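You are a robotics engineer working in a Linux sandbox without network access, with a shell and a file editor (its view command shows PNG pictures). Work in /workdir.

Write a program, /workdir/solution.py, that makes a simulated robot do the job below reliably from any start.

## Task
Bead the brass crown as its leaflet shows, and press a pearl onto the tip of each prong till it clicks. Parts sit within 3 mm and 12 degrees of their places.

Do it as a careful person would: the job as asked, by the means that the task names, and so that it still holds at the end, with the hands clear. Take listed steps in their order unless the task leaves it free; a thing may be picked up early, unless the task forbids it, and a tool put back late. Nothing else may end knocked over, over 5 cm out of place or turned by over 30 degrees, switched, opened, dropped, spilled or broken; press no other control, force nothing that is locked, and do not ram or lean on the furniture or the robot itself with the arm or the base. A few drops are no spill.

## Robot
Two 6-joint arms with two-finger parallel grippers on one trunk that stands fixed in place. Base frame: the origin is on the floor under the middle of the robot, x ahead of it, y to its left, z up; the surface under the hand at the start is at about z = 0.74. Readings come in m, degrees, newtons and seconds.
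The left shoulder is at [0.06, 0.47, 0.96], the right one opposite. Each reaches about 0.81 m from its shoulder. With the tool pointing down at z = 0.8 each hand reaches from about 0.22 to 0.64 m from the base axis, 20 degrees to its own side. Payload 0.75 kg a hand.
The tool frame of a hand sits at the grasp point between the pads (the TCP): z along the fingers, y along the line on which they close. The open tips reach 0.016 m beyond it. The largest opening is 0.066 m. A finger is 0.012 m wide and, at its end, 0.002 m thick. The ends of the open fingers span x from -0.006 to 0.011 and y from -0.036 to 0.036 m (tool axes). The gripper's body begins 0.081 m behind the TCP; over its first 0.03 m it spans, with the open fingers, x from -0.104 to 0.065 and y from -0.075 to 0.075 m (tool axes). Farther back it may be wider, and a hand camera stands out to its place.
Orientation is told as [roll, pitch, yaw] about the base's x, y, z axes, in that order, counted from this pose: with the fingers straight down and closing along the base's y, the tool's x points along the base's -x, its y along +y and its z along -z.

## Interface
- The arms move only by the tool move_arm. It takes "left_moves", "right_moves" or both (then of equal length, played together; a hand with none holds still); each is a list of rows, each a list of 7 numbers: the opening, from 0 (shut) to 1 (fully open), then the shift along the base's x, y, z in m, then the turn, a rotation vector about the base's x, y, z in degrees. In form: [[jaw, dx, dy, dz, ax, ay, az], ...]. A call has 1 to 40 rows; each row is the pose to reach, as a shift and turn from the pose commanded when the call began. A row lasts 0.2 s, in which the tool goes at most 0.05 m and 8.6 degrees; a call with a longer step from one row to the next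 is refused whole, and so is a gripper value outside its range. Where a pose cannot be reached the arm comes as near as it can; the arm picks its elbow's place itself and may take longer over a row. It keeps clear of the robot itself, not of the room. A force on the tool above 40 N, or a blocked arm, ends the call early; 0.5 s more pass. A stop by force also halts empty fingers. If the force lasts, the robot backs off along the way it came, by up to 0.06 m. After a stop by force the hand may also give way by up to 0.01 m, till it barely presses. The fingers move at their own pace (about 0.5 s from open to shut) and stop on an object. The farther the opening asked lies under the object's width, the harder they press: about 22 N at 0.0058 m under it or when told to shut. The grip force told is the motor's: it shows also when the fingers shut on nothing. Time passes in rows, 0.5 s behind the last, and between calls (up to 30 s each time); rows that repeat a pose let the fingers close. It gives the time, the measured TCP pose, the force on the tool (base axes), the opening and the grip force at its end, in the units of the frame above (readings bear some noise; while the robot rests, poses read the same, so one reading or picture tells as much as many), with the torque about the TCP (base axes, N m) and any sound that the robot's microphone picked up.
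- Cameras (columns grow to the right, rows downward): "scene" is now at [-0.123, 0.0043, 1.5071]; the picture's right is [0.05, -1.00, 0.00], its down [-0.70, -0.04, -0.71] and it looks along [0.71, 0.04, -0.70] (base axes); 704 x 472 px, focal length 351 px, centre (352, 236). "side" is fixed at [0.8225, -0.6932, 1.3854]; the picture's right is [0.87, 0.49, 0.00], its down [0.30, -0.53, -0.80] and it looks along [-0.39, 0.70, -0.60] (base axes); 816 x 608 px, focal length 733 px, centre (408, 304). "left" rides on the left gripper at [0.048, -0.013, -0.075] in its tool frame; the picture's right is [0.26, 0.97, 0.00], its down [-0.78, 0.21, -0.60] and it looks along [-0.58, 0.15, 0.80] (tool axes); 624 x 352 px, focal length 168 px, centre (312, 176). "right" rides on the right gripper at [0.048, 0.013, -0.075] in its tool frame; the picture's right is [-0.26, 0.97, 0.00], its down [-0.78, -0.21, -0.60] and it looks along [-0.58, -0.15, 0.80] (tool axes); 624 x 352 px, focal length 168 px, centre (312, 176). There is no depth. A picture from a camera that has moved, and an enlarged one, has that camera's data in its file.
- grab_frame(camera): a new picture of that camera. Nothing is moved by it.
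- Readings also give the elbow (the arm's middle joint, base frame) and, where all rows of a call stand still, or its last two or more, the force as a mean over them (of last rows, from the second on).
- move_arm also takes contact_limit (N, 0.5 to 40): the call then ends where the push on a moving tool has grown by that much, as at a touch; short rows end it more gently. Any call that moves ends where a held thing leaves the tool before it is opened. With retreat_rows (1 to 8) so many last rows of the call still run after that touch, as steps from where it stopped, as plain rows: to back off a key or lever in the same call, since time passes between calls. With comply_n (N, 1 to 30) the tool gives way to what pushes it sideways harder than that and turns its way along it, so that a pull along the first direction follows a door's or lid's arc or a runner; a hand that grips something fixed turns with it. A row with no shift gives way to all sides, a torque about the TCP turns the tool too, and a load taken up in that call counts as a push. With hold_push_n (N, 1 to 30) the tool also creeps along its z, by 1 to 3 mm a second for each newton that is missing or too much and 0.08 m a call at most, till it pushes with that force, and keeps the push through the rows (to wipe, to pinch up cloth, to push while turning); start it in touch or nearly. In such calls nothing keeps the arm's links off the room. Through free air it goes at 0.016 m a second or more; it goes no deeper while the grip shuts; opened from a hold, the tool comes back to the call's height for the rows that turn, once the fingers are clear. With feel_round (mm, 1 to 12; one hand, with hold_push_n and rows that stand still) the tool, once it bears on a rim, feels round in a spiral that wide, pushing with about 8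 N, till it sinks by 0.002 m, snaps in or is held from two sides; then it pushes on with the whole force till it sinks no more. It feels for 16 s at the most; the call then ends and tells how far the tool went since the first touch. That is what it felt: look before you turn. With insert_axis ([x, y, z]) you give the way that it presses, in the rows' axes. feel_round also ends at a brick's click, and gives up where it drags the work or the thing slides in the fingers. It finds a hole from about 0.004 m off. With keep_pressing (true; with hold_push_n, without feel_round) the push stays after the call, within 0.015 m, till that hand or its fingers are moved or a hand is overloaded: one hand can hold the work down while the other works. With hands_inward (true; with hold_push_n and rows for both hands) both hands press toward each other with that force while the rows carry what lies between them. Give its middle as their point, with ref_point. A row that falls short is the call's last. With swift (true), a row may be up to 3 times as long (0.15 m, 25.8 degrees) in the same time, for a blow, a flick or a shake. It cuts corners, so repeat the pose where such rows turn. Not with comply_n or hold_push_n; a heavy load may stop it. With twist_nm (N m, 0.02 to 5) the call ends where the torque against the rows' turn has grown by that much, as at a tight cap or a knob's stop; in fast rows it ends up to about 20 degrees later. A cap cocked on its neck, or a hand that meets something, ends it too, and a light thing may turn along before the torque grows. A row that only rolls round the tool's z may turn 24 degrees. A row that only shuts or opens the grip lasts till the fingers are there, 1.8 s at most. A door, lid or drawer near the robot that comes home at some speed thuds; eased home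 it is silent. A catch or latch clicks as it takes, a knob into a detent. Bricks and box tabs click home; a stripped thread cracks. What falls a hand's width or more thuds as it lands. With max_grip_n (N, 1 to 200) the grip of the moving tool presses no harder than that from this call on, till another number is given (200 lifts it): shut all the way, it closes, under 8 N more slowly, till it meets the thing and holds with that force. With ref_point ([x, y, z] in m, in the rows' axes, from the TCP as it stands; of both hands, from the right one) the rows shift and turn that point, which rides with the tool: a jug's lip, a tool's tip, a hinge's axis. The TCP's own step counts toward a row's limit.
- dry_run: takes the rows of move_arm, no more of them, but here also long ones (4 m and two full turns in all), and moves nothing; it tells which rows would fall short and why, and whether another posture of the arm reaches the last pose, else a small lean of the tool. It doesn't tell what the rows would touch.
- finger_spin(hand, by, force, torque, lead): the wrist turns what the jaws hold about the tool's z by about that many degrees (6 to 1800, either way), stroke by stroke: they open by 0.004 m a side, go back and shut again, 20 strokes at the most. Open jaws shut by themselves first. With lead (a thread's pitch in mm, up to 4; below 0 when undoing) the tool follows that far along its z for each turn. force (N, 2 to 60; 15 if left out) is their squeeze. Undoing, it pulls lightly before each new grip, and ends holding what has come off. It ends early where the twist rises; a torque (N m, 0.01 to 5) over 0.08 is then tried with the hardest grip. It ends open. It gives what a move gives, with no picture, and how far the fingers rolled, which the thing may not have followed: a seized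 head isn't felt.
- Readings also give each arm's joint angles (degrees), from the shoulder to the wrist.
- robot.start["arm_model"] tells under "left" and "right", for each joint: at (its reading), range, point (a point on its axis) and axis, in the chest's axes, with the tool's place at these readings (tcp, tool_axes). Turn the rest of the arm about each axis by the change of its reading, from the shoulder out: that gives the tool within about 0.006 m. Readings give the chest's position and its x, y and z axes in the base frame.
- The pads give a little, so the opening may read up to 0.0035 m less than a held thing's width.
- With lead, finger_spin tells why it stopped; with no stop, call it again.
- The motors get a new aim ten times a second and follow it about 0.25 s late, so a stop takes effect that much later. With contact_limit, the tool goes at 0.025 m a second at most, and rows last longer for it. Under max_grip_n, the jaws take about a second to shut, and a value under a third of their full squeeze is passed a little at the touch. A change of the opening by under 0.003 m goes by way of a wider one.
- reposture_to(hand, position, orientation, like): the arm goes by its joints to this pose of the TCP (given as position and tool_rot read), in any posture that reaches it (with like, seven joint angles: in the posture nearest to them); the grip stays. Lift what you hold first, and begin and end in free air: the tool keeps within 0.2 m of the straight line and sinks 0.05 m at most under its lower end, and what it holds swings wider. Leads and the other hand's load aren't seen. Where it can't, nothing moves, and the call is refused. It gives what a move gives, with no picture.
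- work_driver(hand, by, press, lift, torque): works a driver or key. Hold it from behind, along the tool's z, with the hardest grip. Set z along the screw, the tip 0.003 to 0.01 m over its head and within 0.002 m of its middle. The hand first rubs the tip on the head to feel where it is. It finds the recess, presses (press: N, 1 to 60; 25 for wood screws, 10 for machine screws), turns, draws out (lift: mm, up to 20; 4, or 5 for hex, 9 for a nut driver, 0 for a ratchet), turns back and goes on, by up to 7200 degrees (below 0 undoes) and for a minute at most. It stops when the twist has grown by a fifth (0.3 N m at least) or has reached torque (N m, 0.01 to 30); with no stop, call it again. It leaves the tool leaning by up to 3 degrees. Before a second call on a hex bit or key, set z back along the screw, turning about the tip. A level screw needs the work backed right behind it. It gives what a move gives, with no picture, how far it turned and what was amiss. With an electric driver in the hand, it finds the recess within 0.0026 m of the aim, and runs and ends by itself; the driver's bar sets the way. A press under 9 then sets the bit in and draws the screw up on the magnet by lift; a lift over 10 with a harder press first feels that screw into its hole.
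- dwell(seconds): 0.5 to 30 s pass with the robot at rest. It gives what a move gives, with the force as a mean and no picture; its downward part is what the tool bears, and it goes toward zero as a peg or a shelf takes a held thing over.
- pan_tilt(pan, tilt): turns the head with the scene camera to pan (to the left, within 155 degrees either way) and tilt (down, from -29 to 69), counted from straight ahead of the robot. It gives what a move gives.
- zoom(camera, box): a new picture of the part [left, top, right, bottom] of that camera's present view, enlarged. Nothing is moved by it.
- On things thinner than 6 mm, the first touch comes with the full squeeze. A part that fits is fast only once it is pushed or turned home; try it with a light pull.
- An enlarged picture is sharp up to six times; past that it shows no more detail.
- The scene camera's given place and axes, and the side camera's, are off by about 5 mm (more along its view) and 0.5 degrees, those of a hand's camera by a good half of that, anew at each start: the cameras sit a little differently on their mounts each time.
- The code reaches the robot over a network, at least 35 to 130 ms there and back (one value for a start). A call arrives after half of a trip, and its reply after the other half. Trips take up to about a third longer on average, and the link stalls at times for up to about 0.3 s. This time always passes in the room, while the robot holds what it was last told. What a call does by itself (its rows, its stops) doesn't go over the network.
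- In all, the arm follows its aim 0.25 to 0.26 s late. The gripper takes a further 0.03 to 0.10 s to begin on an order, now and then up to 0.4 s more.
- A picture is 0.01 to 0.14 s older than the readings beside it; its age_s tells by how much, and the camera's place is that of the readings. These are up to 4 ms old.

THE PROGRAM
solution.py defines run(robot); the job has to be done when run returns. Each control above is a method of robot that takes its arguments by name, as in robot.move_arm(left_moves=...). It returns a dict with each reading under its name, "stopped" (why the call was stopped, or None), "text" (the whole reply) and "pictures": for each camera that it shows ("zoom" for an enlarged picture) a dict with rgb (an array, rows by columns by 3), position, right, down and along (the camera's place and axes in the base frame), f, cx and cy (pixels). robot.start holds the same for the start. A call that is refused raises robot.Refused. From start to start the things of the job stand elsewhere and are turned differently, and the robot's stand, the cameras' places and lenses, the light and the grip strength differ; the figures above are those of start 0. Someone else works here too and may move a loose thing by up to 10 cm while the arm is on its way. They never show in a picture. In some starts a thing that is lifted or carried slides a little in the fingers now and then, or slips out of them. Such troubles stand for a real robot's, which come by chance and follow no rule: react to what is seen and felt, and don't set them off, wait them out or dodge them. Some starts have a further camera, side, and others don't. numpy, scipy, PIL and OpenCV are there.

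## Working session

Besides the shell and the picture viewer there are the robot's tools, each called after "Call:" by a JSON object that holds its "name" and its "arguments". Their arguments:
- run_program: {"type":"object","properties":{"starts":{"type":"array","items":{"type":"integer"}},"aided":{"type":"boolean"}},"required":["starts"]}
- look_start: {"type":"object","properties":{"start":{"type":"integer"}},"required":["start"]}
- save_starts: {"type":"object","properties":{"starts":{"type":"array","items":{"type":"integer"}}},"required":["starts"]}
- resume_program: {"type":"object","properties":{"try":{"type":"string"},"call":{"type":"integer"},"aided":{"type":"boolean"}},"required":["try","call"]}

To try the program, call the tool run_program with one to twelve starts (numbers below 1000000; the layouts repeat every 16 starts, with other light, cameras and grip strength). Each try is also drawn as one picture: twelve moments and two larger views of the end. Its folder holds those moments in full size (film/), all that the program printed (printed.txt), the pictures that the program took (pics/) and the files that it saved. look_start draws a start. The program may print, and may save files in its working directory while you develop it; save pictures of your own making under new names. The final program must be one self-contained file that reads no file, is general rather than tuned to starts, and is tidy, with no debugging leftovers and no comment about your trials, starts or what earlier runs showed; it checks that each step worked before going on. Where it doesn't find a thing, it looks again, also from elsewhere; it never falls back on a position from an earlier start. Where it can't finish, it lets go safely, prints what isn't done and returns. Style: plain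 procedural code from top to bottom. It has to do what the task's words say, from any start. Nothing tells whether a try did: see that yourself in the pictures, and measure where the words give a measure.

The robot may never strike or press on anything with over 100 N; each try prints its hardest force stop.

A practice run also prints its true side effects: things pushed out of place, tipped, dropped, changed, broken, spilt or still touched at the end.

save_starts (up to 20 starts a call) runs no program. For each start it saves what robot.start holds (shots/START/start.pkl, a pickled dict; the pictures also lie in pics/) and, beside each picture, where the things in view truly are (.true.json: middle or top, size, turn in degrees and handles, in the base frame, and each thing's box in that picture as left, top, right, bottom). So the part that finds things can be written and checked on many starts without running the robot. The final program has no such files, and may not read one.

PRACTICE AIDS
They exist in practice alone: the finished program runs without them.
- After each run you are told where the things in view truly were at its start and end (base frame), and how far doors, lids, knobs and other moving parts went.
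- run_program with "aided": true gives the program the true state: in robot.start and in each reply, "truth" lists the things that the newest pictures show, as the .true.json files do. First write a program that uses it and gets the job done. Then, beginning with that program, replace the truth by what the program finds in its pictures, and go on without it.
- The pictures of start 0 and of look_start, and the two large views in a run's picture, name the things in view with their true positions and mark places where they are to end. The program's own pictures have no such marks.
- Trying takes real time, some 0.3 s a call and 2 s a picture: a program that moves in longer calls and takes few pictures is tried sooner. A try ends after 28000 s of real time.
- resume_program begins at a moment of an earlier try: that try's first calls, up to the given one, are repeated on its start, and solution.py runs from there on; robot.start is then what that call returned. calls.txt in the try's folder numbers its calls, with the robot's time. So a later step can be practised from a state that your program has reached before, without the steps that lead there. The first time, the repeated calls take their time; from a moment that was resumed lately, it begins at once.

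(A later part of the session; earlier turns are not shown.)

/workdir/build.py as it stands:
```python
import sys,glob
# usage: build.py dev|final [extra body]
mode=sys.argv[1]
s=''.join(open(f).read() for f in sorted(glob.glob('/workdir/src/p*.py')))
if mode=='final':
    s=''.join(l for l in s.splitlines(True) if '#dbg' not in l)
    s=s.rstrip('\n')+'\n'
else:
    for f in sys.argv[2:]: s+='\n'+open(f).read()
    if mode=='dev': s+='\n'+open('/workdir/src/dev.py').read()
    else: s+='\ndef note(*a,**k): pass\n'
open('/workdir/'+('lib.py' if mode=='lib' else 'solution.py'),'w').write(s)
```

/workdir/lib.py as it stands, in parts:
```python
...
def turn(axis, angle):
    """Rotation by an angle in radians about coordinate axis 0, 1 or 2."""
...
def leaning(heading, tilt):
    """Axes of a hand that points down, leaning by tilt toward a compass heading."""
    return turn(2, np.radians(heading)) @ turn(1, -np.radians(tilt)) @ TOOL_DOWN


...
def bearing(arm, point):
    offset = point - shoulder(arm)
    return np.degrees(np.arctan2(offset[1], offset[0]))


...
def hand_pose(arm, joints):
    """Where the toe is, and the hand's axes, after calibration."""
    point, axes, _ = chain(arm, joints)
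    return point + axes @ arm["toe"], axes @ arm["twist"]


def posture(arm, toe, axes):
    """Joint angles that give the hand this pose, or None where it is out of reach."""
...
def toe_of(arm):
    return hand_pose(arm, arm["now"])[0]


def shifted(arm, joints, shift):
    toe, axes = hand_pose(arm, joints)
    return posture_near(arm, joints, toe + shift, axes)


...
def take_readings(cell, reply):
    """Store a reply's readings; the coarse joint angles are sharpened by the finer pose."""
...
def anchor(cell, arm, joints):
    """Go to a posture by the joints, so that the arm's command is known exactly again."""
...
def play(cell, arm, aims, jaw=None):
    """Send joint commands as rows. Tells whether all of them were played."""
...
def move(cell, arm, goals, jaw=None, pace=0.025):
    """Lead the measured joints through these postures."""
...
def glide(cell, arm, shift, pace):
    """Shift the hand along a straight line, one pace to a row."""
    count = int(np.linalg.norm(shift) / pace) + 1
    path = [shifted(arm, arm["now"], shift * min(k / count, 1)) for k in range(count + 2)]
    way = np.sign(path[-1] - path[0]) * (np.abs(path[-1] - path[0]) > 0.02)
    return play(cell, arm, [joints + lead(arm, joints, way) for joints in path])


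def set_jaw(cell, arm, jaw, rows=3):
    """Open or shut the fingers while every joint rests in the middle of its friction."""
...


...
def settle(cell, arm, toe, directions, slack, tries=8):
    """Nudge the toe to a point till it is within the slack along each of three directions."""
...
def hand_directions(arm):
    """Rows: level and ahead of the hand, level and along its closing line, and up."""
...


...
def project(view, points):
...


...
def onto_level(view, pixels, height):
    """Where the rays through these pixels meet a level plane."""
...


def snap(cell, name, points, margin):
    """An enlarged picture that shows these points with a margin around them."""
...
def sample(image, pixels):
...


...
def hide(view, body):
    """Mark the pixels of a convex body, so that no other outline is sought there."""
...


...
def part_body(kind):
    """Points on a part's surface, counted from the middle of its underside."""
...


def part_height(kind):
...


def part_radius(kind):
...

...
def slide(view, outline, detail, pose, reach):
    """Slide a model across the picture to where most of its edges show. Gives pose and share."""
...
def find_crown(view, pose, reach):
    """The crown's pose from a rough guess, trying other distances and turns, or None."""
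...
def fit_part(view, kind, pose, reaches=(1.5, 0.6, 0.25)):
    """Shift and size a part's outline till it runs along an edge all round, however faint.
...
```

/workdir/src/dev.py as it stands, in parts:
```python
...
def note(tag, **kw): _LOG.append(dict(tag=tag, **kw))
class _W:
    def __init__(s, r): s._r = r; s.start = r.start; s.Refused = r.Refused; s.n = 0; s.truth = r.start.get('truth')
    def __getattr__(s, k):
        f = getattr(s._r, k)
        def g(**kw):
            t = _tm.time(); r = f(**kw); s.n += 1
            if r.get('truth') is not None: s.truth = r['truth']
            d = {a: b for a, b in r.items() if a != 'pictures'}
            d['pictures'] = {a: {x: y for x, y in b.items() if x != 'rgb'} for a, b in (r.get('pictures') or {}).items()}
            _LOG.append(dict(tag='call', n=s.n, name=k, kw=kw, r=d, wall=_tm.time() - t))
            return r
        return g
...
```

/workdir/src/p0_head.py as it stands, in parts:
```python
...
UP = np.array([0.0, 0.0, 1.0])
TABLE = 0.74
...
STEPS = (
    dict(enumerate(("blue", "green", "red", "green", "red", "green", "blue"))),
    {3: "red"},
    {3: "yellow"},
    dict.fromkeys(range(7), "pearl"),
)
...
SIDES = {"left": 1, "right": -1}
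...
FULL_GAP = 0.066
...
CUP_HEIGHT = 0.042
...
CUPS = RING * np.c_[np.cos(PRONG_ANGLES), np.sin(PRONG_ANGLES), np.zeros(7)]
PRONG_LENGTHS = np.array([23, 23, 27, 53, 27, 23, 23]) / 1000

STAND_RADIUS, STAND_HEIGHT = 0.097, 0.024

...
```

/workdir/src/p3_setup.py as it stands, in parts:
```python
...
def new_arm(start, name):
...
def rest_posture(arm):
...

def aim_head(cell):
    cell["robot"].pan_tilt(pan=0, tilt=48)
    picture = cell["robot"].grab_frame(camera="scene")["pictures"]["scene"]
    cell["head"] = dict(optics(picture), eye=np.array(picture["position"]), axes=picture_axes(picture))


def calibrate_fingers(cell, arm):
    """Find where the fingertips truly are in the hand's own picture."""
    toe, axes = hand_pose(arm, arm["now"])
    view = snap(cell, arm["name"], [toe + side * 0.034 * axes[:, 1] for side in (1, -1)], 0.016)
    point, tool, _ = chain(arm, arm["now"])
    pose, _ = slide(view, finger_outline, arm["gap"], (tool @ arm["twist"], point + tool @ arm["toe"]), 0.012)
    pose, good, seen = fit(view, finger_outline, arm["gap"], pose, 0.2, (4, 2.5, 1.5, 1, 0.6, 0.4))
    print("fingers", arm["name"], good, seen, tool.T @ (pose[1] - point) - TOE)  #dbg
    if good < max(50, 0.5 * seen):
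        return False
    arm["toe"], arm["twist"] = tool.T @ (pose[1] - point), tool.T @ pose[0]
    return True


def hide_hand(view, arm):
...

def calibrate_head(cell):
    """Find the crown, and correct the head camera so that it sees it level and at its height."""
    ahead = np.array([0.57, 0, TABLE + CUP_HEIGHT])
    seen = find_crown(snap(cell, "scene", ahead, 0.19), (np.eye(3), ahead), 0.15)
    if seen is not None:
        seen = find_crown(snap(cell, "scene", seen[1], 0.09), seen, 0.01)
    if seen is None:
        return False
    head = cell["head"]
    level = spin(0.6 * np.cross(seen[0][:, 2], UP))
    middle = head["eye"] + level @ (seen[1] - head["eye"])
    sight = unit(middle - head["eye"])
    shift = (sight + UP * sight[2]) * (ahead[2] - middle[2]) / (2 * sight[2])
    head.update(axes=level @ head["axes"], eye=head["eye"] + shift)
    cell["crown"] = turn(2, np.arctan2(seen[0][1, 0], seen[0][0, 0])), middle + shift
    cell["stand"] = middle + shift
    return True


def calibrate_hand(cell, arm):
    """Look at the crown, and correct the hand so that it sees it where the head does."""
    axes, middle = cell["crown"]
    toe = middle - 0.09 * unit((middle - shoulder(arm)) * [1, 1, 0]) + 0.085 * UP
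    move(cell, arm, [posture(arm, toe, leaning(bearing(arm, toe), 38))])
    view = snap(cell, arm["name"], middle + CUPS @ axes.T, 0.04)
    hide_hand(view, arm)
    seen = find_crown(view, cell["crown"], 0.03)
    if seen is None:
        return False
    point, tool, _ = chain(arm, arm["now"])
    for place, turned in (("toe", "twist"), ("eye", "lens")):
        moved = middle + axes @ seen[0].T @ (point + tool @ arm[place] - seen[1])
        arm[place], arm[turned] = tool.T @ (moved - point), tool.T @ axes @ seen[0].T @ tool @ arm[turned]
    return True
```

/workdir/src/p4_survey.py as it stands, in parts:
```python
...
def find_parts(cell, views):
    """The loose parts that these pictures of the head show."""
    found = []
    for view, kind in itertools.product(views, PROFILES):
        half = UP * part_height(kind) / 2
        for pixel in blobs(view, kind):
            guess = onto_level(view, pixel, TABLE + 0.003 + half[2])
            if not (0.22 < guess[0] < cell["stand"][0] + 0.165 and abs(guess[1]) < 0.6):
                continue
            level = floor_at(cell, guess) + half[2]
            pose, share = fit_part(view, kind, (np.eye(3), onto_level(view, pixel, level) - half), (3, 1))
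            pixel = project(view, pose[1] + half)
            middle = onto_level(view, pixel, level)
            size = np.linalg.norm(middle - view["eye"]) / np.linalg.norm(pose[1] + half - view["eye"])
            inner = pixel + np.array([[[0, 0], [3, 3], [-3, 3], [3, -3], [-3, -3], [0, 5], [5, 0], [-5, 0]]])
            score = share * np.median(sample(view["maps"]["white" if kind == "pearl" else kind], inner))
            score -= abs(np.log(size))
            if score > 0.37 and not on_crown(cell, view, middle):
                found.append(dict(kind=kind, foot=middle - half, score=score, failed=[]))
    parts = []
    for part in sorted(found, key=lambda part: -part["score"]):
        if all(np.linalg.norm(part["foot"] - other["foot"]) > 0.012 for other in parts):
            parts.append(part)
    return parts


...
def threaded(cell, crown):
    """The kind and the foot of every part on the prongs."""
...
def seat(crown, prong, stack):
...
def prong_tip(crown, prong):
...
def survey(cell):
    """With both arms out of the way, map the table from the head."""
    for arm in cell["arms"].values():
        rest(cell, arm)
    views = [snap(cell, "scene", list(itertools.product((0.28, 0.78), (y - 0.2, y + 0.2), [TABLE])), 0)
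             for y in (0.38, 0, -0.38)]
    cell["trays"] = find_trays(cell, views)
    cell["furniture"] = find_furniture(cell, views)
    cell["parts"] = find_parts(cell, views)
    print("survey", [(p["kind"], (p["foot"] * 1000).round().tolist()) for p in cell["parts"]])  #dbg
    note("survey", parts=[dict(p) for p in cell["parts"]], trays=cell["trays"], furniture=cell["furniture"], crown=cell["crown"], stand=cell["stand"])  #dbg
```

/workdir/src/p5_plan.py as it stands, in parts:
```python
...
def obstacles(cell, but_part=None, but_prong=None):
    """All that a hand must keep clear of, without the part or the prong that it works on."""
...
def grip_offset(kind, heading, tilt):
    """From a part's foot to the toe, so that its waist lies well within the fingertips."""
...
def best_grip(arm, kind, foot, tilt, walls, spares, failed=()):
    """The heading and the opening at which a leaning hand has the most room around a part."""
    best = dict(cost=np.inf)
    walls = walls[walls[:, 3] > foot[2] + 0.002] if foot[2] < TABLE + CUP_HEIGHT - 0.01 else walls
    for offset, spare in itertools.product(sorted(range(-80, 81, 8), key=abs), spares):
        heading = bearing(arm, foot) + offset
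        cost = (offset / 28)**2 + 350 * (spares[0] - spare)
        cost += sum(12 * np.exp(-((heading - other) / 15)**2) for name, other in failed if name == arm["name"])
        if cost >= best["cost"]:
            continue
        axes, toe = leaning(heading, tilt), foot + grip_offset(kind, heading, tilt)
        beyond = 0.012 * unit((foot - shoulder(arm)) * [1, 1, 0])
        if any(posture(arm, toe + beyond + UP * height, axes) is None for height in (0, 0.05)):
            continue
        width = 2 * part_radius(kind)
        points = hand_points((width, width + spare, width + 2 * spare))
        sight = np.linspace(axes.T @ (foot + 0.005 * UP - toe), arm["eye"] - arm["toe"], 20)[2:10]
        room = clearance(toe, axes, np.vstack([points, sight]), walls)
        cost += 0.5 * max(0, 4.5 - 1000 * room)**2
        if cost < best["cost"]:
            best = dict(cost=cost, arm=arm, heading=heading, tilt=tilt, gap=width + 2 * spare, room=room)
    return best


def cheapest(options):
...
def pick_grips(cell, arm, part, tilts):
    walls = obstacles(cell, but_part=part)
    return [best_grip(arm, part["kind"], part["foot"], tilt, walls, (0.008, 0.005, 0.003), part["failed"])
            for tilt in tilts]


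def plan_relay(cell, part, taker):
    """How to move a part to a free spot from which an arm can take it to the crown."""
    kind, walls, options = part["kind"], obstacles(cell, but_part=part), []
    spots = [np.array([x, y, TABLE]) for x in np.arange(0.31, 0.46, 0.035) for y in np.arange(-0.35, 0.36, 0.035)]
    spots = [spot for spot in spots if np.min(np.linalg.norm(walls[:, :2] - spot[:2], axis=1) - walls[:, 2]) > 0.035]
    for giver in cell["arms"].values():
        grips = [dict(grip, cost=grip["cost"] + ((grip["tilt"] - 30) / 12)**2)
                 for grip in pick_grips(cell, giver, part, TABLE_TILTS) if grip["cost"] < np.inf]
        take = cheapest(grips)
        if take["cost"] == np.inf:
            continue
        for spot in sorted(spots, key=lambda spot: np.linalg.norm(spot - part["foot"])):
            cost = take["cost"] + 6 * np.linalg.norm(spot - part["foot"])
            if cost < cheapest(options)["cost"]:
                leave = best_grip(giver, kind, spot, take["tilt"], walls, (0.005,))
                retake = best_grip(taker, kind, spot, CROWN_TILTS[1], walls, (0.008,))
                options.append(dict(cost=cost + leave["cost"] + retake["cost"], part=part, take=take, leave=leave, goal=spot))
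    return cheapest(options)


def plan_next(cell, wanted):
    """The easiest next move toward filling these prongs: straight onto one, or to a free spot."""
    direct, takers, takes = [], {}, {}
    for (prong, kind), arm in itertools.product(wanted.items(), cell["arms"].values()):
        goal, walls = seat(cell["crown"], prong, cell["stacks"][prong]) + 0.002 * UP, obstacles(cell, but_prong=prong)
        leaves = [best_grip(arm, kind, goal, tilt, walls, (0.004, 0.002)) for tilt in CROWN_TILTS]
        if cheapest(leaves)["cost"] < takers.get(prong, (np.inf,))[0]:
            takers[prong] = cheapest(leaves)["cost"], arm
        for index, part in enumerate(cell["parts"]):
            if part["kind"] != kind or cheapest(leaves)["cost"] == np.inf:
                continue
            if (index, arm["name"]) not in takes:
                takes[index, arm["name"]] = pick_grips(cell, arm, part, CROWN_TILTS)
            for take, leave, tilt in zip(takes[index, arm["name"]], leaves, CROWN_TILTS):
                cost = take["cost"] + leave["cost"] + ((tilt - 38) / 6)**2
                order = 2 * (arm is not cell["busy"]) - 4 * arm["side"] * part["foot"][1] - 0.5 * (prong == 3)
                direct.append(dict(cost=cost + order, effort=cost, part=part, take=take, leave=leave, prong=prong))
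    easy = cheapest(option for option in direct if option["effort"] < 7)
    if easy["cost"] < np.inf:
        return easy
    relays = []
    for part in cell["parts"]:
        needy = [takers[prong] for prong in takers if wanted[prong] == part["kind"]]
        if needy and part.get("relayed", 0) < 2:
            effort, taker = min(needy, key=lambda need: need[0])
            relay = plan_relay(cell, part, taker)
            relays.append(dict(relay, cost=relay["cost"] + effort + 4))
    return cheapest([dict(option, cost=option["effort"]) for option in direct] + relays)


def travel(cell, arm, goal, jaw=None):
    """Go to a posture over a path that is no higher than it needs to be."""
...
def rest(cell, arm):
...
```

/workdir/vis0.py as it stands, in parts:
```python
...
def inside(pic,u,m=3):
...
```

```bash
cd /workdir && python3 - <<'E'
import re
def sub(f,a,b):
    s=open(f).read(); assert s.count(a)==1,(f,a,s.count(a)); open(f,'w').write(s.replace(a,b))
# planner: keep the posture, shared free spots, best-scored parts only
sub('src/p5_plan.py','''            best = dict(cost=cost, arm=arm, heading=heading, tilt=tilt, gap=width + 2 * spare, room=room)
''','''            best = dict(cost=cost, arm=arm, heading=heading, tilt=tilt, foot=foot, joints=posture(arm, toe, axes),
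                        jaw=(width + 2 * spare) / FULL_GAP)
            best["room"] = room  #dbg
''')
sub('src/p5_plan.py','''def plan_relay(cell, part, taker):
    """How to move a part to a free spot from which an arm can take it to the crown."""
    kind, walls, options = part["kind"], obstacles(cell, but_part=part), []
    spots = [np.array([x, y, TABLE]) for x in np.arange(0.31, 0.46, 0.035) for y in np.arange(-0.35, 0.36, 0.035)]
    spots = [spot for spot in spots if np.min(np.linalg.norm(walls[:, :2] - spot[:2], axis=1) - walls[:, 2]) > 0.035]
''','''def free_spots(walls, near):
    """Places on the bare table in front of the crown, the nearest first."""
    spots = [np.array([x, y, TABLE]) for x in np.arange(0.31, 0.46, 0.035) for y in np.arange(-0.35, 0.36, 0.035)]
    spots = [spot for spot in spots if np.min(np.linalg.norm(walls[:, :2] - spot[:2], axis=1) - walls[:, 2]) > 0.035]
    return sorted(spots, key=lambda spot: np.linalg.norm(spot - near))


def plan_relay(cell, part, taker):
    """How to move a part to a free spot from which an arm can take it to the crown."""
    kind, walls, options = part["kind"], obstacles(cell, but_part=part), []
''')
sub('src/p5_plan.py','for spot in sorted(spots, key=lambda spot: np.linalg.norm(spot - part["foot"])):','for spot in free_spots(walls, part["foot"]):')
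sub('src/p5_plan.py','part=part, take=take, leave=leave, goal=spot))','part=part, take=take, leave=leave))')
sub('src/p5_plan.py','''    direct, takers, takes = [], {}, {}
''','''    direct, takers, takes = [], {}, {}
    parts = [part for kind in sorted(set(wanted.values()))
             for part in [part for part in cell["parts"] if part["kind"] == kind][:lacking(cell, kind)]]
''')
sub('src/p5_plan.py','for index, part in enumerate(cell["parts"]):','for index, part in enumerate(parts):')
sub('src/p5_plan.py','''    for part in cell["parts"]:
        needy''','''    for part in parts:
        needy''')
sub('src/p5_plan.py','''        goal, walls = seat(cell["crown"], prong, cell["stacks"][prong]) + 0.002 * UP, obstacles(cell, but_prong=prong)
''','''        goal = seat(cell["crown"], prong, cell["stacks"][prong]) + UP * LAST_SLIDE * (kind != "pearl")
        walls = obstacles(cell, but_prong=prong)
''')
sub('src/p5_plan.py','''def plan_next(cell, wanted):''','''def lacking(cell, kind):
    """How many parts of a kind are still to go onto the crown."""
    return sum(list(step.values()).count(kind) for step in STEPS) - sum(stack.count(kind) for stack in cell["stacks"])


def plan_next(cell, wanted):''')
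sub('src/p0_head.py','''PRONG_LENGTHS = np.array([23, 23, 27, 53, 27, 23, 23]) / 1000

''','''PRONG_LENGTHS = np.array([23, 23, 27, 53, 27, 23, 23]) / 1000
LAST_SLIDE = 0.005
''')
# setup
sub('src/p3_setup.py','''    move(cell, arm, [posture(arm, toe, leaning(bearing(arm, toe), 38))])
''','''    travel(cell, arm, posture(arm, toe, leaning(bearing(arm, toe), tilt)))
''')
sub('src/p3_setup.py','def calibrate_hand(cell, arm):','def calibrate_hand(cell, arm, tilt):')
sub('src/p3_setup.py','''def calibrate_fingers(cell, arm):
    """Find where the fingertips truly are in the hand's own picture."""
    toe, axes''','''def calibrate_fingers(cell, arm, tilt):
    """Find where the fingertips truly are in the hand's own picture."""
    anchor(cell, arm, posture(arm, np.array([0.33, 0.3 * arm["side"], 0.93]), leaning(-25 * arm["side"], tilt)))
    toe, axes''')
sub('src/p3_setup.py','''def aim_head(cell):
    cell["robot"].pan_tilt(pan=0, tilt=48)
''','''def aim_head(cell, tilt):
    cell["robot"].pan_tilt(pan=0, tilt=tilt)
''')
sub('src/p3_setup.py','''def calibrate_head(cell):
    """Find the crown, and correct the head camera so that it sees it level and at its height."""
''','''def calibrate_head(cell, tilt):
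    """Find the crown, and correct the head camera so that it sees it level and at its height."""
    aim_head(cell, tilt)
''')
sub('src/p4_survey.py','''    for arm in cell["arms"].values():
        rest(cell, arm)
    views =''','''    for arm in cell["arms"].values():
        rest(cell, arm)
    views =''')
E
cat > src/p6_job.py <<'E'

# ---------------------------------------------------------------- picking up and setting down

def locate(view, kind, foot, reach):
    """The foot of an upright part near this place in a hand's picture, or None."""
    pose, _ = slide(view, part_outline, kind, (np.eye(3), foot), reach)
    pose, share = fit_part(view, kind, pose)
    inner = project(view, pose[1] + 0.6 * part_body(kind) + 0.2 * part_height(kind) * UP)
    likeness = sample(view["maps"]["white" if kind == "pearl" else kind], inner[None]).mean()
    note("locate", kind=kind, guess=foot, foot=pose[1], share=share, likeness=likeness)  #dbg
    return pose[1] if share > 0.25 and likeness > 0.4 else None


def expected_error(cell, arm, place):
    """How far from the head's map this hand will find a place, going by the places it has seen."""
    places, errors = np.array([(cell["stand"], np.zeros(3))] + arm["errors"]).transpose(1, 0, 2)
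    weights = 1 / (np.sum((places - place)**2, axis=1) + 0.05**2)**2
    return weights @ errors / weights.sum()


def holding(arm, kind):
    return arm["jaw"] == 0 and abs(arm["gap"] - 2 * part_radius(kind) + 0.001) < 0.004


def reach_for(cell, part, grip):
    """Lead the open fingers around a part by sight. Gives its foot as the hand sees it, or None."""
    arm, kind = grip["arm"], part["kind"]
    offset = grip_offset(kind, grip["heading"], grip["tilt"])
    foot = part["foot"] + expected_error(cell, arm, part["foot"])
    travel(cell, arm, shifted(arm, grip["joints"], foot - part["foot"] + 0.033 * UP), grip["jaw"])
    for reach in (0.022, 0.008, 0.008, 0.008, 0.008):
        view = snap(cell, arm["name"], foot + UP * part_height(kind) / 2, reach + part_radius(kind) + 0.004)
        hide_hand(view, arm)
        foot = locate(view, kind, foot, reach)
        if foot is None:
            return None
        error = foot + offset - toe_of(arm)
        say("see", kind, hand_directions(arm) @ error)  #dbg
        if error[2] > -0.008:
            settle(cell, arm, foot + offset, hand_directions(arm), (0.001, 0.0005, 0.0009), tries=4)
            left = hand_directions(arm) @ (foot + offset - toe_of(arm))
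            say("before grip", left)  #dbg
            return foot if np.all(np.abs(left) < (0.0022, 0.0012, 0.0025)) else None
        if np.linalg.norm(error[:2]) > 0.003:
            move(cell, arm, [shifted(arm, arm["now"], error + 0.024 * UP)], pace=0.012)
        else:
            glide(cell, arm, error + 0.002 * UP, 0.005)
    return None


def pick_up(cell, part, grip):
    """Take a part. Gives where its foot lies from the toe, in the hand's axes, or None."""
    arm = grip["arm"]
    foot = reach_for(cell, part, grip)
    if foot is not None:
        arm["errors"].append((part["foot"], foot - part["foot"]))
        set_jaw(cell, arm, 0, rows=4)
        toe, axes = hand_pose(arm, arm["now"])
        say("gap", arm["gap"])  #dbg
        if holding(arm, part["kind"]) and glide(cell, arm, 0.016 * UP, 0.005):
            cell["parts"] = [other for other in cell["parts"] if other is not part]
            return axes.T @ (foot - toe) * [1, 0, 1]
        set_jaw(cell, arm, grip["jaw"])
    cell["failed"].append((part["foot"], arm["name"], grip["heading"]))
    return None


def let_go(cell, arm, jaw):
    """Open the fingers a little and draw them back the way they point."""
    set_jaw(cell, arm, jaw, rows=4)
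    move(cell, arm, [shifted(arm, arm["now"], 0.01 * UP - 0.02 * hand_pose(arm, arm["now"])[1][:, 2])], pace=0.008)


def set_down(cell, part, grip):
    """Lower the held part till the table stops it, and let it go there."""
    arm = grip["arm"]
    travel(cell, arm, shifted(arm, grip["joints"], expected_error(cell, arm, grip["foot"]) + 0.012 * UP))
    for _ in range(8):
        height = toe_of(arm)[2]
        if not holding(arm, part["kind"]):
            return False
        glide(cell, arm, -0.006 * UP, 0.002)
        say("lowered", toe_of(arm)[2] - height)  #dbg
        if height - toe_of(arm)[2] < 0.002:
            break
    let_go(cell, arm, grip["jaw"])
    cell["parts"].insert(0, dict(part, foot=grip["foot"], relayed=part.get("relayed", 0) + 1))
    return True


def put_aside(cell, part, grip):
    """Set the held part down on the nearest free spot that the hand reaches at its tilt."""
    walls = obstacles(cell)
    grips = [best_grip(grip["arm"], part["kind"], spot, grip["tilt"], walls, (0.005,))
             for spot in free_spots(walls, grip["foot"])[:20]]
    set_down(cell, part, cheapest(grips))


# ---------------------------------------------------------------- threading

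def hide_threaded(cell, view, crown):
    for kind, foot in threaded(cell, crown):
        hide(view, 1.1 * part_body(kind) + foot)


def sight_prong(cell, arm, kind, held, crown, prong):
    """From one picture: where the part lies in the hand, and the crown's pose. None for what isn't seen."""
    toe, axes = hand_pose(arm, arm["now"])
    cups = crown[1] + CUPS[np.abs(np.arange(7) - np.clip(prong, 2, 4)) <= 2] @ crown[0].T
    view = snap(cell, arm["name"], np.vstack([cups - 0.01 * UP, toe]), 0.018)
    hide_hand(view, arm)
    foot = locate(view, kind, toe + axes @ held, 0.005)
    if foot is None:
        return None, None
    hide(view, part_body(kind) + foot)
    hide_threaded(cell, view, crown)
    return axes.T @ (foot - toe), find_crown(view, crown, 0.012)


def from_tip(arm, held, crown, prong):
    """How far the held part's foot is ahead of a prong's tip, beside it and above it."""
    toe, axes = hand_pose(arm, arm["now"])
    return hand_directions(arm) @ (toe + axes @ held - prong_tip(crown, prong))


def start_on_prong(cell, arm, kind, held, prong):
    """Bring the held part over a tip by sight and lower it till the tip is seen to be inside.

    Gives how far its foot is then below the tip, or None.
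    """
    crown, lowered = cell["crown"], False
    aims = [0, -0.001, 0.001, -0.002, 0.002]
    for _ in range(20):
        if not holding(arm, kind):
            return None
        held, crown = sight_prong(cell, arm, kind, held, crown, prong)
        if crown is None:
            break
        offset, directions = from_tip(arm, held, crown, prong), hand_directions(arm)
        say("lowered" if lowered else "over", offset, "held", held)  #dbg
        if lowered and offset[2] < -0.003 and np.linalg.norm(offset[:2]) < 0.0028:
            return -offset[2]
        if lowered:
            aims.pop(0)
            glide(cell, arm, UP * (0.005 - offset[2]), 0.003)
            if not aims:
                break
            offset = from_tip(arm, held, crown, prong)
        error = np.array([aims[0], 0, 0.003]) - offset
        settled = settle(cell, arm, toe_of(arm) + error @ directions, directions, (0.0005, 0.0005, 0.0012))
        lowered = settled and not lowered and np.linalg.norm(error) < 0.0025
        if lowered:
            say("aligned", from_tip(arm, held, crown, prong))  #dbg
            glide(cell, arm, -UP * (from_tip(arm, held, crown, prong)[2] + 0.005), 0.002)
    glide(cell, arm, 0.015 * UP, 0.003)
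    return None


def clicked(cell):
    return "snap" in cell["heard"] or "click" in cell["heard"]


def press_home(cell, arm):
    """Lean on the held pearl a little more each time, till it clicks."""
    step = np.array([0, 0.2, 0, 0, 0, 0])
    for _ in range(4):
        if not clicked(cell):
            play(cell, arm, [arm["aim"] + step * k for k in (1, 2, 2)])
            say("pressed", cell["heard"].strip(), cell["reply"][arm["name"] + "_force"])  #dbg
    return clicked(cell)


def thread(cell, kind, grip, held, prong):
    """Put the held part onto a prong: a bead down to its seat, a pearl till it clicks."""
    arm, tip = grip["arm"], prong_tip(cell["crown"], prong)
    travel(cell, arm, shifted(arm, grip["joints"], tip + 0.012 * UP - grip["foot"]))
    cell["heard"] = ""
    depth = start_on_prong(cell, arm, kind, held, prong)
    if depth is None and not clicked(cell):
        return False
    if kind != "pearl":
        glide(cell, arm, UP * min(grip["foot"][2] - tip[2] + depth, -0.003), 0.003)
    elif not press_home(cell, arm):
        glide(cell, arm, 0.02 * UP, 0.003)
        return False
    let_go(cell, arm, grip["jaw"])
    cell["stacks"][prong].append(kind)
    return True


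# ---------------------------------------------------------------- the job

def get_ready(cell):
    """Calibrate the cameras and the hands against the crown. Each gets several views to do it from."""
    for arm in cell["arms"].values():
        found = any(calibrate_fingers(cell, arm, tilt) for tilt in (15, 25, 5, 35))
        move(cell, arm, [rest_posture(arm)])
        if not found:
            return False
    if not any(calibrate_head(cell, tilt) for tilt in (48, 42, 54)):
        return False
    survey(cell)
    return all(any(calibrate_hand(cell, cell["arms"][name], tilt) for tilt in (38, 46, 32))
               for name in ("right", "left"))


def inspect_crown(cell):
    """Look at the crown from the head, and strike off what isn't seen on its prong."""
    for arm in cell["arms"].values():
        rest(cell, arm)
    for reach in (0.012, 0.12):
        view = snap(cell, "scene", cell["crown"][1], 0.08 + reach)
        hide_threaded(cell, view, cell["crown"])
        seen = find_crown(view, cell["crown"], reach)
        if seen is not None:
            break
    else:
        return
    cell["crown"] = turn(2, np.arctan2(seen[0][1, 0], seen[0][0, 0])), onto_level(
        view, project(view, seen[1]), TABLE + CUP_HEIGHT)
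    for prong, stack in enumerate(cell["stacks"]):
        for k, kind in enumerate(stack):
            spots = seat(seen, prong, stack[:k]) + 0.4 * part_body(kind) + 0.2 * part_height(kind) * UP
            likeness = sample(view["maps"]["white" if kind == "pearl" else kind], project(view, spots)[None]).mean()
            note("inspect", prong=prong, kind=kind, likeness=likeness)  #dbg
            if likeness < 0.3:
                say("NOT SEEN", prong, kind, likeness)  #dbg


def carry_out(cell, plan):
    """One part from where it lies to a prong or a free spot. Tells whether all went well."""
    part, arm = plan["part"], plan["take"]["arm"]
    say("PLAN", arm["name"], part["kind"], part["foot"], plan.get("prong", plan["leave"]["foot"]), "tilt", plan["take"]["tilt"], "room", plan["take"]["room"], plan["leave"]["room"])  #dbg
    note("plan", plan={k: ({a: b for a, b in v.items() if a != "arm"} if isinstance(v, dict) else v) for k, v in plan.items()}, hand=arm["name"])  #dbg
    held = pick_up(cell, part, plan["take"])
    if held is None:
        return False
    if "prong" not in plan:
        return set_down(cell, part, plan["leave"])
    if thread(cell, part["kind"], plan["leave"], held, plan["prong"]):
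        return True
    if holding(arm, part["kind"]):
        put_aside(cell, part, plan["leave"])
    return False


def open_places(cell, number):
    """What the leaflet's step with this number still wants, by prong."""
    return {prong: kind for prong, kind in STEPS[number].items()
            if len(cell["stacks"][prong]) < sum(prong in step for step in STEPS[:number + 1])}


def follow_leaflet(cell):
    setbacks = 0
    for number in range(len(STEPS)):
        while open_places(cell, number):
            plan = plan_next(cell, open_places(cell, number))
            if plan["cost"] == np.inf or not carry_out(cell, plan):
                setbacks += 1
                say("SETBACK", setbacks, plan["cost"])  #dbg
                if setbacks > 8:
                    return
                inspect_crown(cell)
                survey(cell)
            elif not open_places(cell, number):
                inspect_crown(cell)


def run(robot):
    cell = dict(robot=robot, arms={name: new_arm(robot.start, name) for name in SIDES},
                stacks=[[] for _ in CUPS], busy=None, heard="", failed=[])
    take_readings(cell, robot.start)
    if get_ready(cell):
        follow_leaflet(cell)
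    for arm in cell["arms"].values():
        rest(cell, arm)
    undone = [f"{kind} on prong {prong + 1}" for number in range(len(STEPS))
              for prong, kind in open_places(cell, number).items()]
    print("Not done: " + ", ".join(undone) if undone else "The crown is beaded and every pearl has clicked home.")
E
python3 - <<'E'
def sub(f,a,b):
    s=open(f).read(); assert s.count(a)==1,(f,a,s.count(a)); open(f,'w').write(s.replace(a,b))
sub('/workdir/src/p5_plan.py','''    walls = obstacles(cell, but_part=part)
    return [best_grip(arm, part["kind"], part["foot"], tilt, walls, (0.008, 0.005, 0.003), part["failed"])
            for tilt in tilts]
''','''    walls = obstacles(cell, but_part=part)
    failed = [heading for place, name, heading in cell["failed"]
              if name == arm["name"] and np.linalg.norm(place - part["foot"]) < 0.008]
    return [best_grip(arm, part["kind"], part["foot"], tilt, walls, (0.008, 0.005, 0.003), failed) for tilt in tilts]
''')
sub('/workdir/src/p5_plan.py','''for name, other in failed if name == arm["name"])''','''for other in failed)''')
sub('/workdir/src/p4_survey.py','score=score, failed=[]))','score=score))')
sub('/workdir/src/p4_survey.py','''    print("survey", [(p["kind"], (p["foot"] * 1000).round().tolist()) for p in cell["parts"]])  #dbg
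''','''    say("survey", " ".join(p["kind"][:2] + "%d" % (100 * p["score"]) for p in cell["parts"]))  #dbg
''')
for f in ('p1_arm','p3_setup'):
    s=open(f'/workdir/src/{f}.py').read().replace('print(','say(');open(f'/workdir/src/{f}.py','w').write(s)
sub('/workdir/src/dev.py','''class _W:''','''_N = [0]
def say(*a):
    def f(x):
        if isinstance(x, np.ndarray): return '[' + ' '.join('%.1f' % (1000 * v) for v in x) + ']'
        if isinstance(x, (float, np.floating)): return '%.4f' % x
        return str(x)
    s = '%4d ' % _N[0] + ' '.join(map(f, a)); note('say', text=s)
    with open('say.txt', 'a') as h: h.write(s + '\\n')
    if a[0] in ('SETBACK', 'NOT SEEN'): print(s)
class _W:''')
sub('/workdir/src/dev.py','s.n += 1','s.n += 1; _N[0] = s.n')
sub('/workdir/build.py','''def note(*a,**k): pass\\n''','''def note(*a,**k): pass\\ndef say(*a): pass\\n''')
E
python3 build.py dev && python3 build.py lib && python3 -c "import lib"; ls -la runs/013_start0/log.pkl; df -h /workdir | tail -1; ls runs/013_start0/pics | head -3; ls runs/013_start0/pics | wc -l
```

```text
-rw-r--r-- 1 agent agent 39506800 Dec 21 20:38 runs/013_start0/log.pkl
/dev/vda        252G  2.5G   79G   4% /
000_left.json
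000_left.png
000_right.json
124
```

Call:
{"name": "run_program", "arguments": {"starts": [0,3,12,14], "aided": true}}

```text
start 0: the program ran to its end; ended at 720 s after 341 calls; force stops 0; side effects: none; picture: runs/014_start0/film.png
truly, at the start (base frame, m): blue crown bead middle [0.414, 0.231, 0.747], turned -51.0 degrees; green crown bead middle [0.465, 0.237, 0.747], turned 153.0 degrees; red crown bead middle [0.388, 0.153, 0.749], turned 123.0 degrees; green crown bead middle [0.602, 0.353, 0.747], turned 108.0 degrees; red crown bead middle [0.435, -0.115, 0.749], turned -16.0 degrees; yellow crown bead middle [0.458, 0.307, 0.745], turned -120.0 degrees; red crown bead middle [0.579, 0.165, 0.756], turned 46.0 degrees; green crown bead middle [0.661, 0.337, 0.747], turned 171.0 degrees; blue crown bead middle [0.457, 0.076, 0.747], turned 129.0 degrees; pearl middle [0.61, -0.303, 0.753], turned -147.0 degrees; pearl middle [0.528, -0.3, 0.753], turned 169.0 degrees; pearl middle [0.426, -0.294, 0.747], turned 79.0 degrees; pearl middle [0.654, -0.236, 0.753], turned -150.0 degrees; pearl middle [0.438, -0.249, 0.747], turned -5.0 degrees; pearl middle [0.427, -0.159, 0.747], turned 171.0 degrees; pearl middle [0.416, -0.381, 0.747], turned 136.0 degrees
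truly, at the end (base frame, m): blue crown bead middle [0.558, 0.016, 0.789], turned -52.0 degrees; green crown bead middle [0.538, -0.122, 0.789], turned 115.0 degrees; red crown bead middle [0.507, -0.029, 0.791], turned 120.0 degrees; green crown bead middle [0.501, -0.064, 0.789], turned 83.0 degrees; red crown bead middle [0.512, -0.098, 0.791], turned -13.0 degrees; yellow crown bead middle [0.458, 0.307, 0.745], turned -120.0 degrees; red crown bead middle [0.41, -0.059, 0.765], turned 45.0 degrees; green crown bead middle [0.527, 0.0, 0.789], turned 138.0 degrees; blue crown bead middle [0.571, -0.133, 0.789], turned 123.0 degrees; pearl middle [0.61, -0.303, 0.753], turned -147.0 degrees; pearl middle [0.528, -0.3, 0.753], turned 169.0 degrees; pearl middle [0.426, -0.294, 0.747], turned 79.0 degrees; pearl middle [0.654, -0.236, 0.753], turned -150.0 degrees; pearl middle [0.438, -0.249, 0.747], turned -5.0 degrees; pearl middle [0.427, -0.159, 0.747], turned 171.0 degrees; pearl middle [0.416, -0.381, 0.747], turned 136.0 degrees
 218 SETBACK 1 1.7245
 220 NOT SEEN 1 green 0.0000
 220 NOT SEEN 2 red 0.0000
 225 SETBACK 2 1.9116
 227 NOT SEEN 1 green 0.0000
 227 NOT SEEN 2 red 0.0000
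 232 SETBACK 3 1.9233
 234 NOT SEEN 1 green 0.0000
 234 NOT SEEN 2 red 0.0000
 239 SETBACK 4 2.2621
 260 SETBACK 5 1.5814
 284 SETBACK 6 1.0382
 292 SETBACK 7 1.1385
 294 NOT SEEN 0 blue 0.0000
 294 NOT SEEN 1 green 0.0000
 294 NOT SEEN 2 red 0.0000
 294 NOT SEEN 3 green 0.0000
 294 NOT SEEN 4 red 0.0000
 294 NOT SEEN 5 green 0.0000
 294 NOT SEEN 6 blue 0.0000
 319 SETBACK 8 1.2367
 340 SETBACK 9 1.2645
Not done: red on prong 4, yellow on prong 4, pearl on prong 1, pearl on prong 2, pearl on prong 3, pearl on prong 4, pearl on prong 5, pearl on prong 6, pearl on prong 7
wall 1910 cpu 166

start 3: the program ran to its end; ended at 756 s after 448 calls; force stops 0; side effects: crown tipped; crown is still touched; crown pearl is still touched; crown yellow does not stay where it was left; crown blue does not stay where it was left; crown red does not stay where it was left; picture: runs/014_start3/film.png
truly, at the start (base frame, m): blue crown bead middle [0.647, 0.241, 0.753], turned -137.0 degrees; green crown bead middle [0.445, 0.145, 0.747], turned -137.0 degrees; red crown bead middle [0.567, 0.411, 0.749], turned -164.0 degrees; green crown bead middle [0.432, 0.316, 0.747], turned 108.0 degrees; red crown bead middle [0.471, 0.437, 0.749], turned 74.0 degrees; yellow crown bead middle [0.646, 0.456, 0.745], turned 101.0 degrees; red crown bead middle [0.345, 0.327, 0.749], turned 165.0 degrees; green crown bead middle [0.461, 0.377, 0.747], turned -175.0 degrees; blue crown bead middle [0.43, 0.2, 0.747], turned 0.0 degrees; pearl middle [0.669, -0.227, 0.747], turned 143.0 degrees; pearl middle [0.394, 0.027, 0.747], turned -150.0 degrees; pearl middle [0.611, -0.353, 0.747], turned 118.0 degrees; pearl middle [0.504, -0.111, 0.753], turned 88.0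 degrees; pearl middle [0.41, -0.228, 0.747], turned -169.0 degrees; pearl middle [0.414, -0.316, 0.747], turned 5.0 degrees; pearl middle [0.626, -0.146, 0.753], turned 2.0 degrees
truly, at the end (base frame, m): blue crown bead middle [0.45, 0.001, 0.82], turned 135.0 degrees; green crown bead middle [0.435, 0.016, 0.792], turned -148.0 degrees; red crown bead middle [0.427, 0.045, 0.771], turned 125.0 degrees; green crown bead middle [0.467, 0.134, 0.779], turned 91.0 degrees; red crown bead middle [0.445, 0.111, 0.764], turned 37.0 degrees; yellow crown bead middle [0.42, 0.082, 0.77], turned 57.0 degrees; red crown bead middle [0.431, 0.078, 0.761], turned 121.0 degrees; green crown bead middle [0.258, 0.161, 0.747], turned -150.0 degrees; blue crown bead middle [0.489, 0.145, 0.804], turned -22.0 degrees; pearl middle [0.669, -0.227, 0.747], turned 143.0 degrees; pearl middle [0.394, 0.027, 0.747], turned -150.0 degrees; pearl middle [0.398, 0.09, 0.787], turned 151.0 degrees; pearl middle [0.504, -0.111, 0.753], turned 88.0 degrees; pearl middle [0.41, -0.228, 0.747], turned -169.0 degrees; pearl middle [0.414, -0.316, 0.747], turned 5.0 degrees; pearl middle [0.626, -0.146, 0.753], turned 2.0 degrees
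 127 SETBACK 1 -0.9044
 129 NOT SEEN 3 green 0.0000
 279 SETBACK 2 -0.0624
 281 NOT SEEN 3 green 0.0000
 370 NOT SEEN 3 green 0.0000
 394 NOT SEEN 3 green 0.0000
 416 NOT SEEN 3 green 0.0000
 416 NOT SEEN 3 red 0.0000
 416 NOT SEEN 3 yellow 0.2955
 447 SETBACK 3 0.0977
Traceback (most recent call last):
  File "solution.py", line 1371, in run
    try: _run(_W(robot))
         ~~~~^^^^^^^^^^^
  File "solution.py", line 1336, in run
    follow_leaflet(cell)
    ~~~~~~~~~~~~~~^^^^^^
  File "solution.py", line 1325, in follow_leaflet
    inspect_crown(cell)
    ~~~~~~~~~~~~~^^^^^^
  File "solution.py", line 1272, in inspect_crown
    rest(cell, arm)
    ~~~~^^^^^^^^^^^
  File "solution.py", line 1059, in rest
    travel(cell, arm, rest_posture(arm))
    ~~~~~~^^^^^^^^^^^^^^^^^^^^^^^^^^^^^^
  File "solution.py", line 1054, in travel
    return move(cell, arm, path, jaw)
  File "solution.py", line 270, in move
    return play(cell, arm, aims, jaw)
  File "solution.py", line 234, in play
    reply = cell["robot"].move_arm(**{arm["name"] + "_moves": rows})
  File "solution.py", line 1360, in g
    t = _tm.time(); r = f(**kw); s.n += 1; _N[0] = s.n
                        ~^^^^^^
Refused: row 1 steps farther than a row can; nothing moved

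wall 1819 cpu 118

start 12: the program ran to its end; ended at 1005 s after 572 calls; force stops 0; side effects: none; picture: runs/014_start12/film.png
truly, at the start (base frame, m): blue crown bead middle [0.623, 0.349, 0.747], turned -92.0 degrees; green crown bead middle [0.686, 0.271, 0.747], turned 170.0 degrees; red crown bead middle [0.518, 0.274, 0.755], turned -63.0 degrees; green crown bead middle [0.421, 0.092, 0.747], turned -33.0 degrees; red crown bead middle [0.428, 0.018, 0.749], turned 119.0 degrees; yellow crown bead middle [0.36, 0.281, 0.745], turned -55.0 degrees; red crown bead middle [0.411, -0.089, 0.749], turned 101.0 degrees; green crown bead middle [0.483, 0.229, 0.747], turned 153.0 degrees; blue crown bead middle [0.572, 0.371, 0.747], turned 28.0 degrees; pearl middle [0.431, -0.224, 0.747], turned -136.0 degrees; pearl middle [0.578, -0.458, 0.747], turned -175.0 degrees; pearl middle [0.689, -0.288, 0.747], turned -176.0 degrees; pearl middle [0.514, -0.326, 0.753], turned 56.0 degrees; pearl middle [0.406, -0.023, 0.747], turned 103.0 degrees; pearl middle [0.621, -0.363, 0.753], turned -73.0 degrees; pearl middle [0.438, -0.266, 0.747], turned -38.0 degrees
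truly, at the end (base frame, m): blue crown bead middle [0.564, -0.127, 0.789], turned -153.0 degrees; green crown bead middle [0.469, -0.049, 0.748], turned 69.0 degrees; red crown bead middle [0.493, -0.058, 0.791], turned -17.0 degrees; green crown bead middle [0.519, 0.005, 0.789], turned -28.0 degrees; red crown bead middle [0.498, -0.024, 0.791], turned 124.0 degrees; yellow crown bead middle [0.493, -0.058, 0.806], turned -89.0 degrees; red crown bead middle [0.505, -0.092, 0.791], turned 89.0 degrees; green crown bead middle [0.53, -0.117, 0.789], turned 94.0 degrees; blue crown bead middle [0.55, 0.022, 0.789], turned 0.0 degrees; pearl middle [0.519, 0.006, 0.805], turned -117.0 degrees; pearl middle [0.493, -0.059, 0.835], turned -131.0 degrees; pearl middle [0.505, -0.092, 0.809], turned -154.0 degrees; pearl middle [0.55, 0.022, 0.805], turned 109.0 degrees; pearl middle [0.498, -0.023, 0.809], turned 108.0 degrees; pearl middle [0.564, -0.127, 0.805], turned -11.0 degrees; pearl middle [0.53, -0.117, 0.805], turned -33.0 degrees
 312 NOT SEEN 3 green 0.0000
 354 NOT SEEN 3 green 0.0000
 377 NOT SEEN 3 green 0.0000
 377 NOT SEEN 3 red 0.0000
 377 NOT SEEN 3 yellow 0.1683
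 457 SETBACK 1 -0.8593
 459 NOT SEEN 3 green 0.0000
 459 NOT SEEN 3 red 0.0000
 459 NOT SEEN 3 yellow 0.2373
 480 SETBACK 2 1.2746
 482 NOT SEEN 3 green 0.0000
 482 NOT SEEN 3 red 0.0000
 482 NOT SEEN 3 yellow 0.1775
 572 NOT SEEN 3 green 0.0000
 572 NOT SEEN 3 red 0.0000
 572 NOT SEEN 3 yellow 0.2212
The crown is beaded and every pearl has clicked home.
wall 2311 cpu 135

start 14: the program ran to its end; ended at 1430 s after 915 calls; force stops 0; side effects: none; picture: runs/014_start14/film.png
truly, at the start (base frame, m): blue crown bead middle [0.643, 0.429, 0.747], turned 168.0 degrees; green crown bead middle [0.373, 0.272, 0.747], turned 150.0 degrees; red crown bead middle [0.375, -0.03, 0.749], turned -38.0 degrees; green crown bead middle [0.411, 0.049, 0.747], turned -167.0 degrees; red crown bead middle [0.518, 0.333, 0.755], turned -31.0 degrees; yellow crown bead middle [0.421, 0.319, 0.745], turned -103.0 degrees; red crown bead middle [0.583, 0.444, 0.749], turned 64.0 degrees; green crown bead middle [0.464, 0.188, 0.747], turned -6.0 degrees; blue crown bead middle [0.469, 0.445, 0.747], turned 3.0 degrees; pearl middle [0.379, -0.214, 0.747], turned 104.0 degrees; pearl middle [0.385, -0.154, 0.747], turned 168.0 degrees; pearl middle [0.42, -0.135, 0.747], turned -86.0 degrees; pearl middle [0.593, -0.224, 0.753], turned 161.0 degrees; pearl middle [0.468, -0.113, 0.747], turned 8.0 degrees; pearl middle [0.421, -0.207, 0.747], turned 30.0 degrees; pearl middle [0.6, -0.125, 0.753], turned -52.0 degrees
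truly, at the end (base frame, m): blue crown bead middle [0.554, -0.023, 0.789], turned 116.0 degrees; green crown bead middle [0.494, 0.056, 0.789], turned 149.0 degrees; red crown bead middle [0.494, 0.056, 0.806], turned -55.0 degrees; green crown bead middle [0.522, -0.007, 0.789], turned -149.0 degrees; red crown bead middle [0.5, 0.021, 0.791], turned -107.0 degrees; yellow crown bead middle [0.494, 0.056, 0.821], turned -120.0 degrees; red crown bead middle [0.505, 0.09, 0.791], turned 21.0 degrees; green crown bead middle [0.529, 0.115, 0.789], turned 3.0 degrees; blue crown bead middle [0.562, 0.127, 0.789], turned -39.0 degrees; pearl middle [0.416, 0.002, 0.747], turned 122.0 degrees; pearl middle [0.5, 0.021, 0.809], turned 174.0 degrees; pearl middle [0.522, -0.007, 0.805], turned -81.0 degrees; pearl middle [0.451, 0.138, 0.747], turned -149.0 degrees; pearl middle [0.554, -0.023, 0.805], turned 12.0 degrees; pearl middle [0.494, 0.056, 0.835], turned 47.0 degrees; pearl middle [0.601, -0.126, 0.753], turned -52.0 degrees
  71 SETBACK 1 -1.2551
 384 SETBACK 2 0.6068
 514 SETBACK 3 0.6459
 661 SETBACK 4 1.7115
 778 SETBACK 5 1.4654
 816 SETBACK 6 1.4649
 866 SETBACK 7 1.4537
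 893 SETBACK 8 1.4552
 914 SETBACK 9 1.4527
Not done: pearl on prong 1, pearl on prong 2, pearl on prong 3
wall 3226 cpu 211
```

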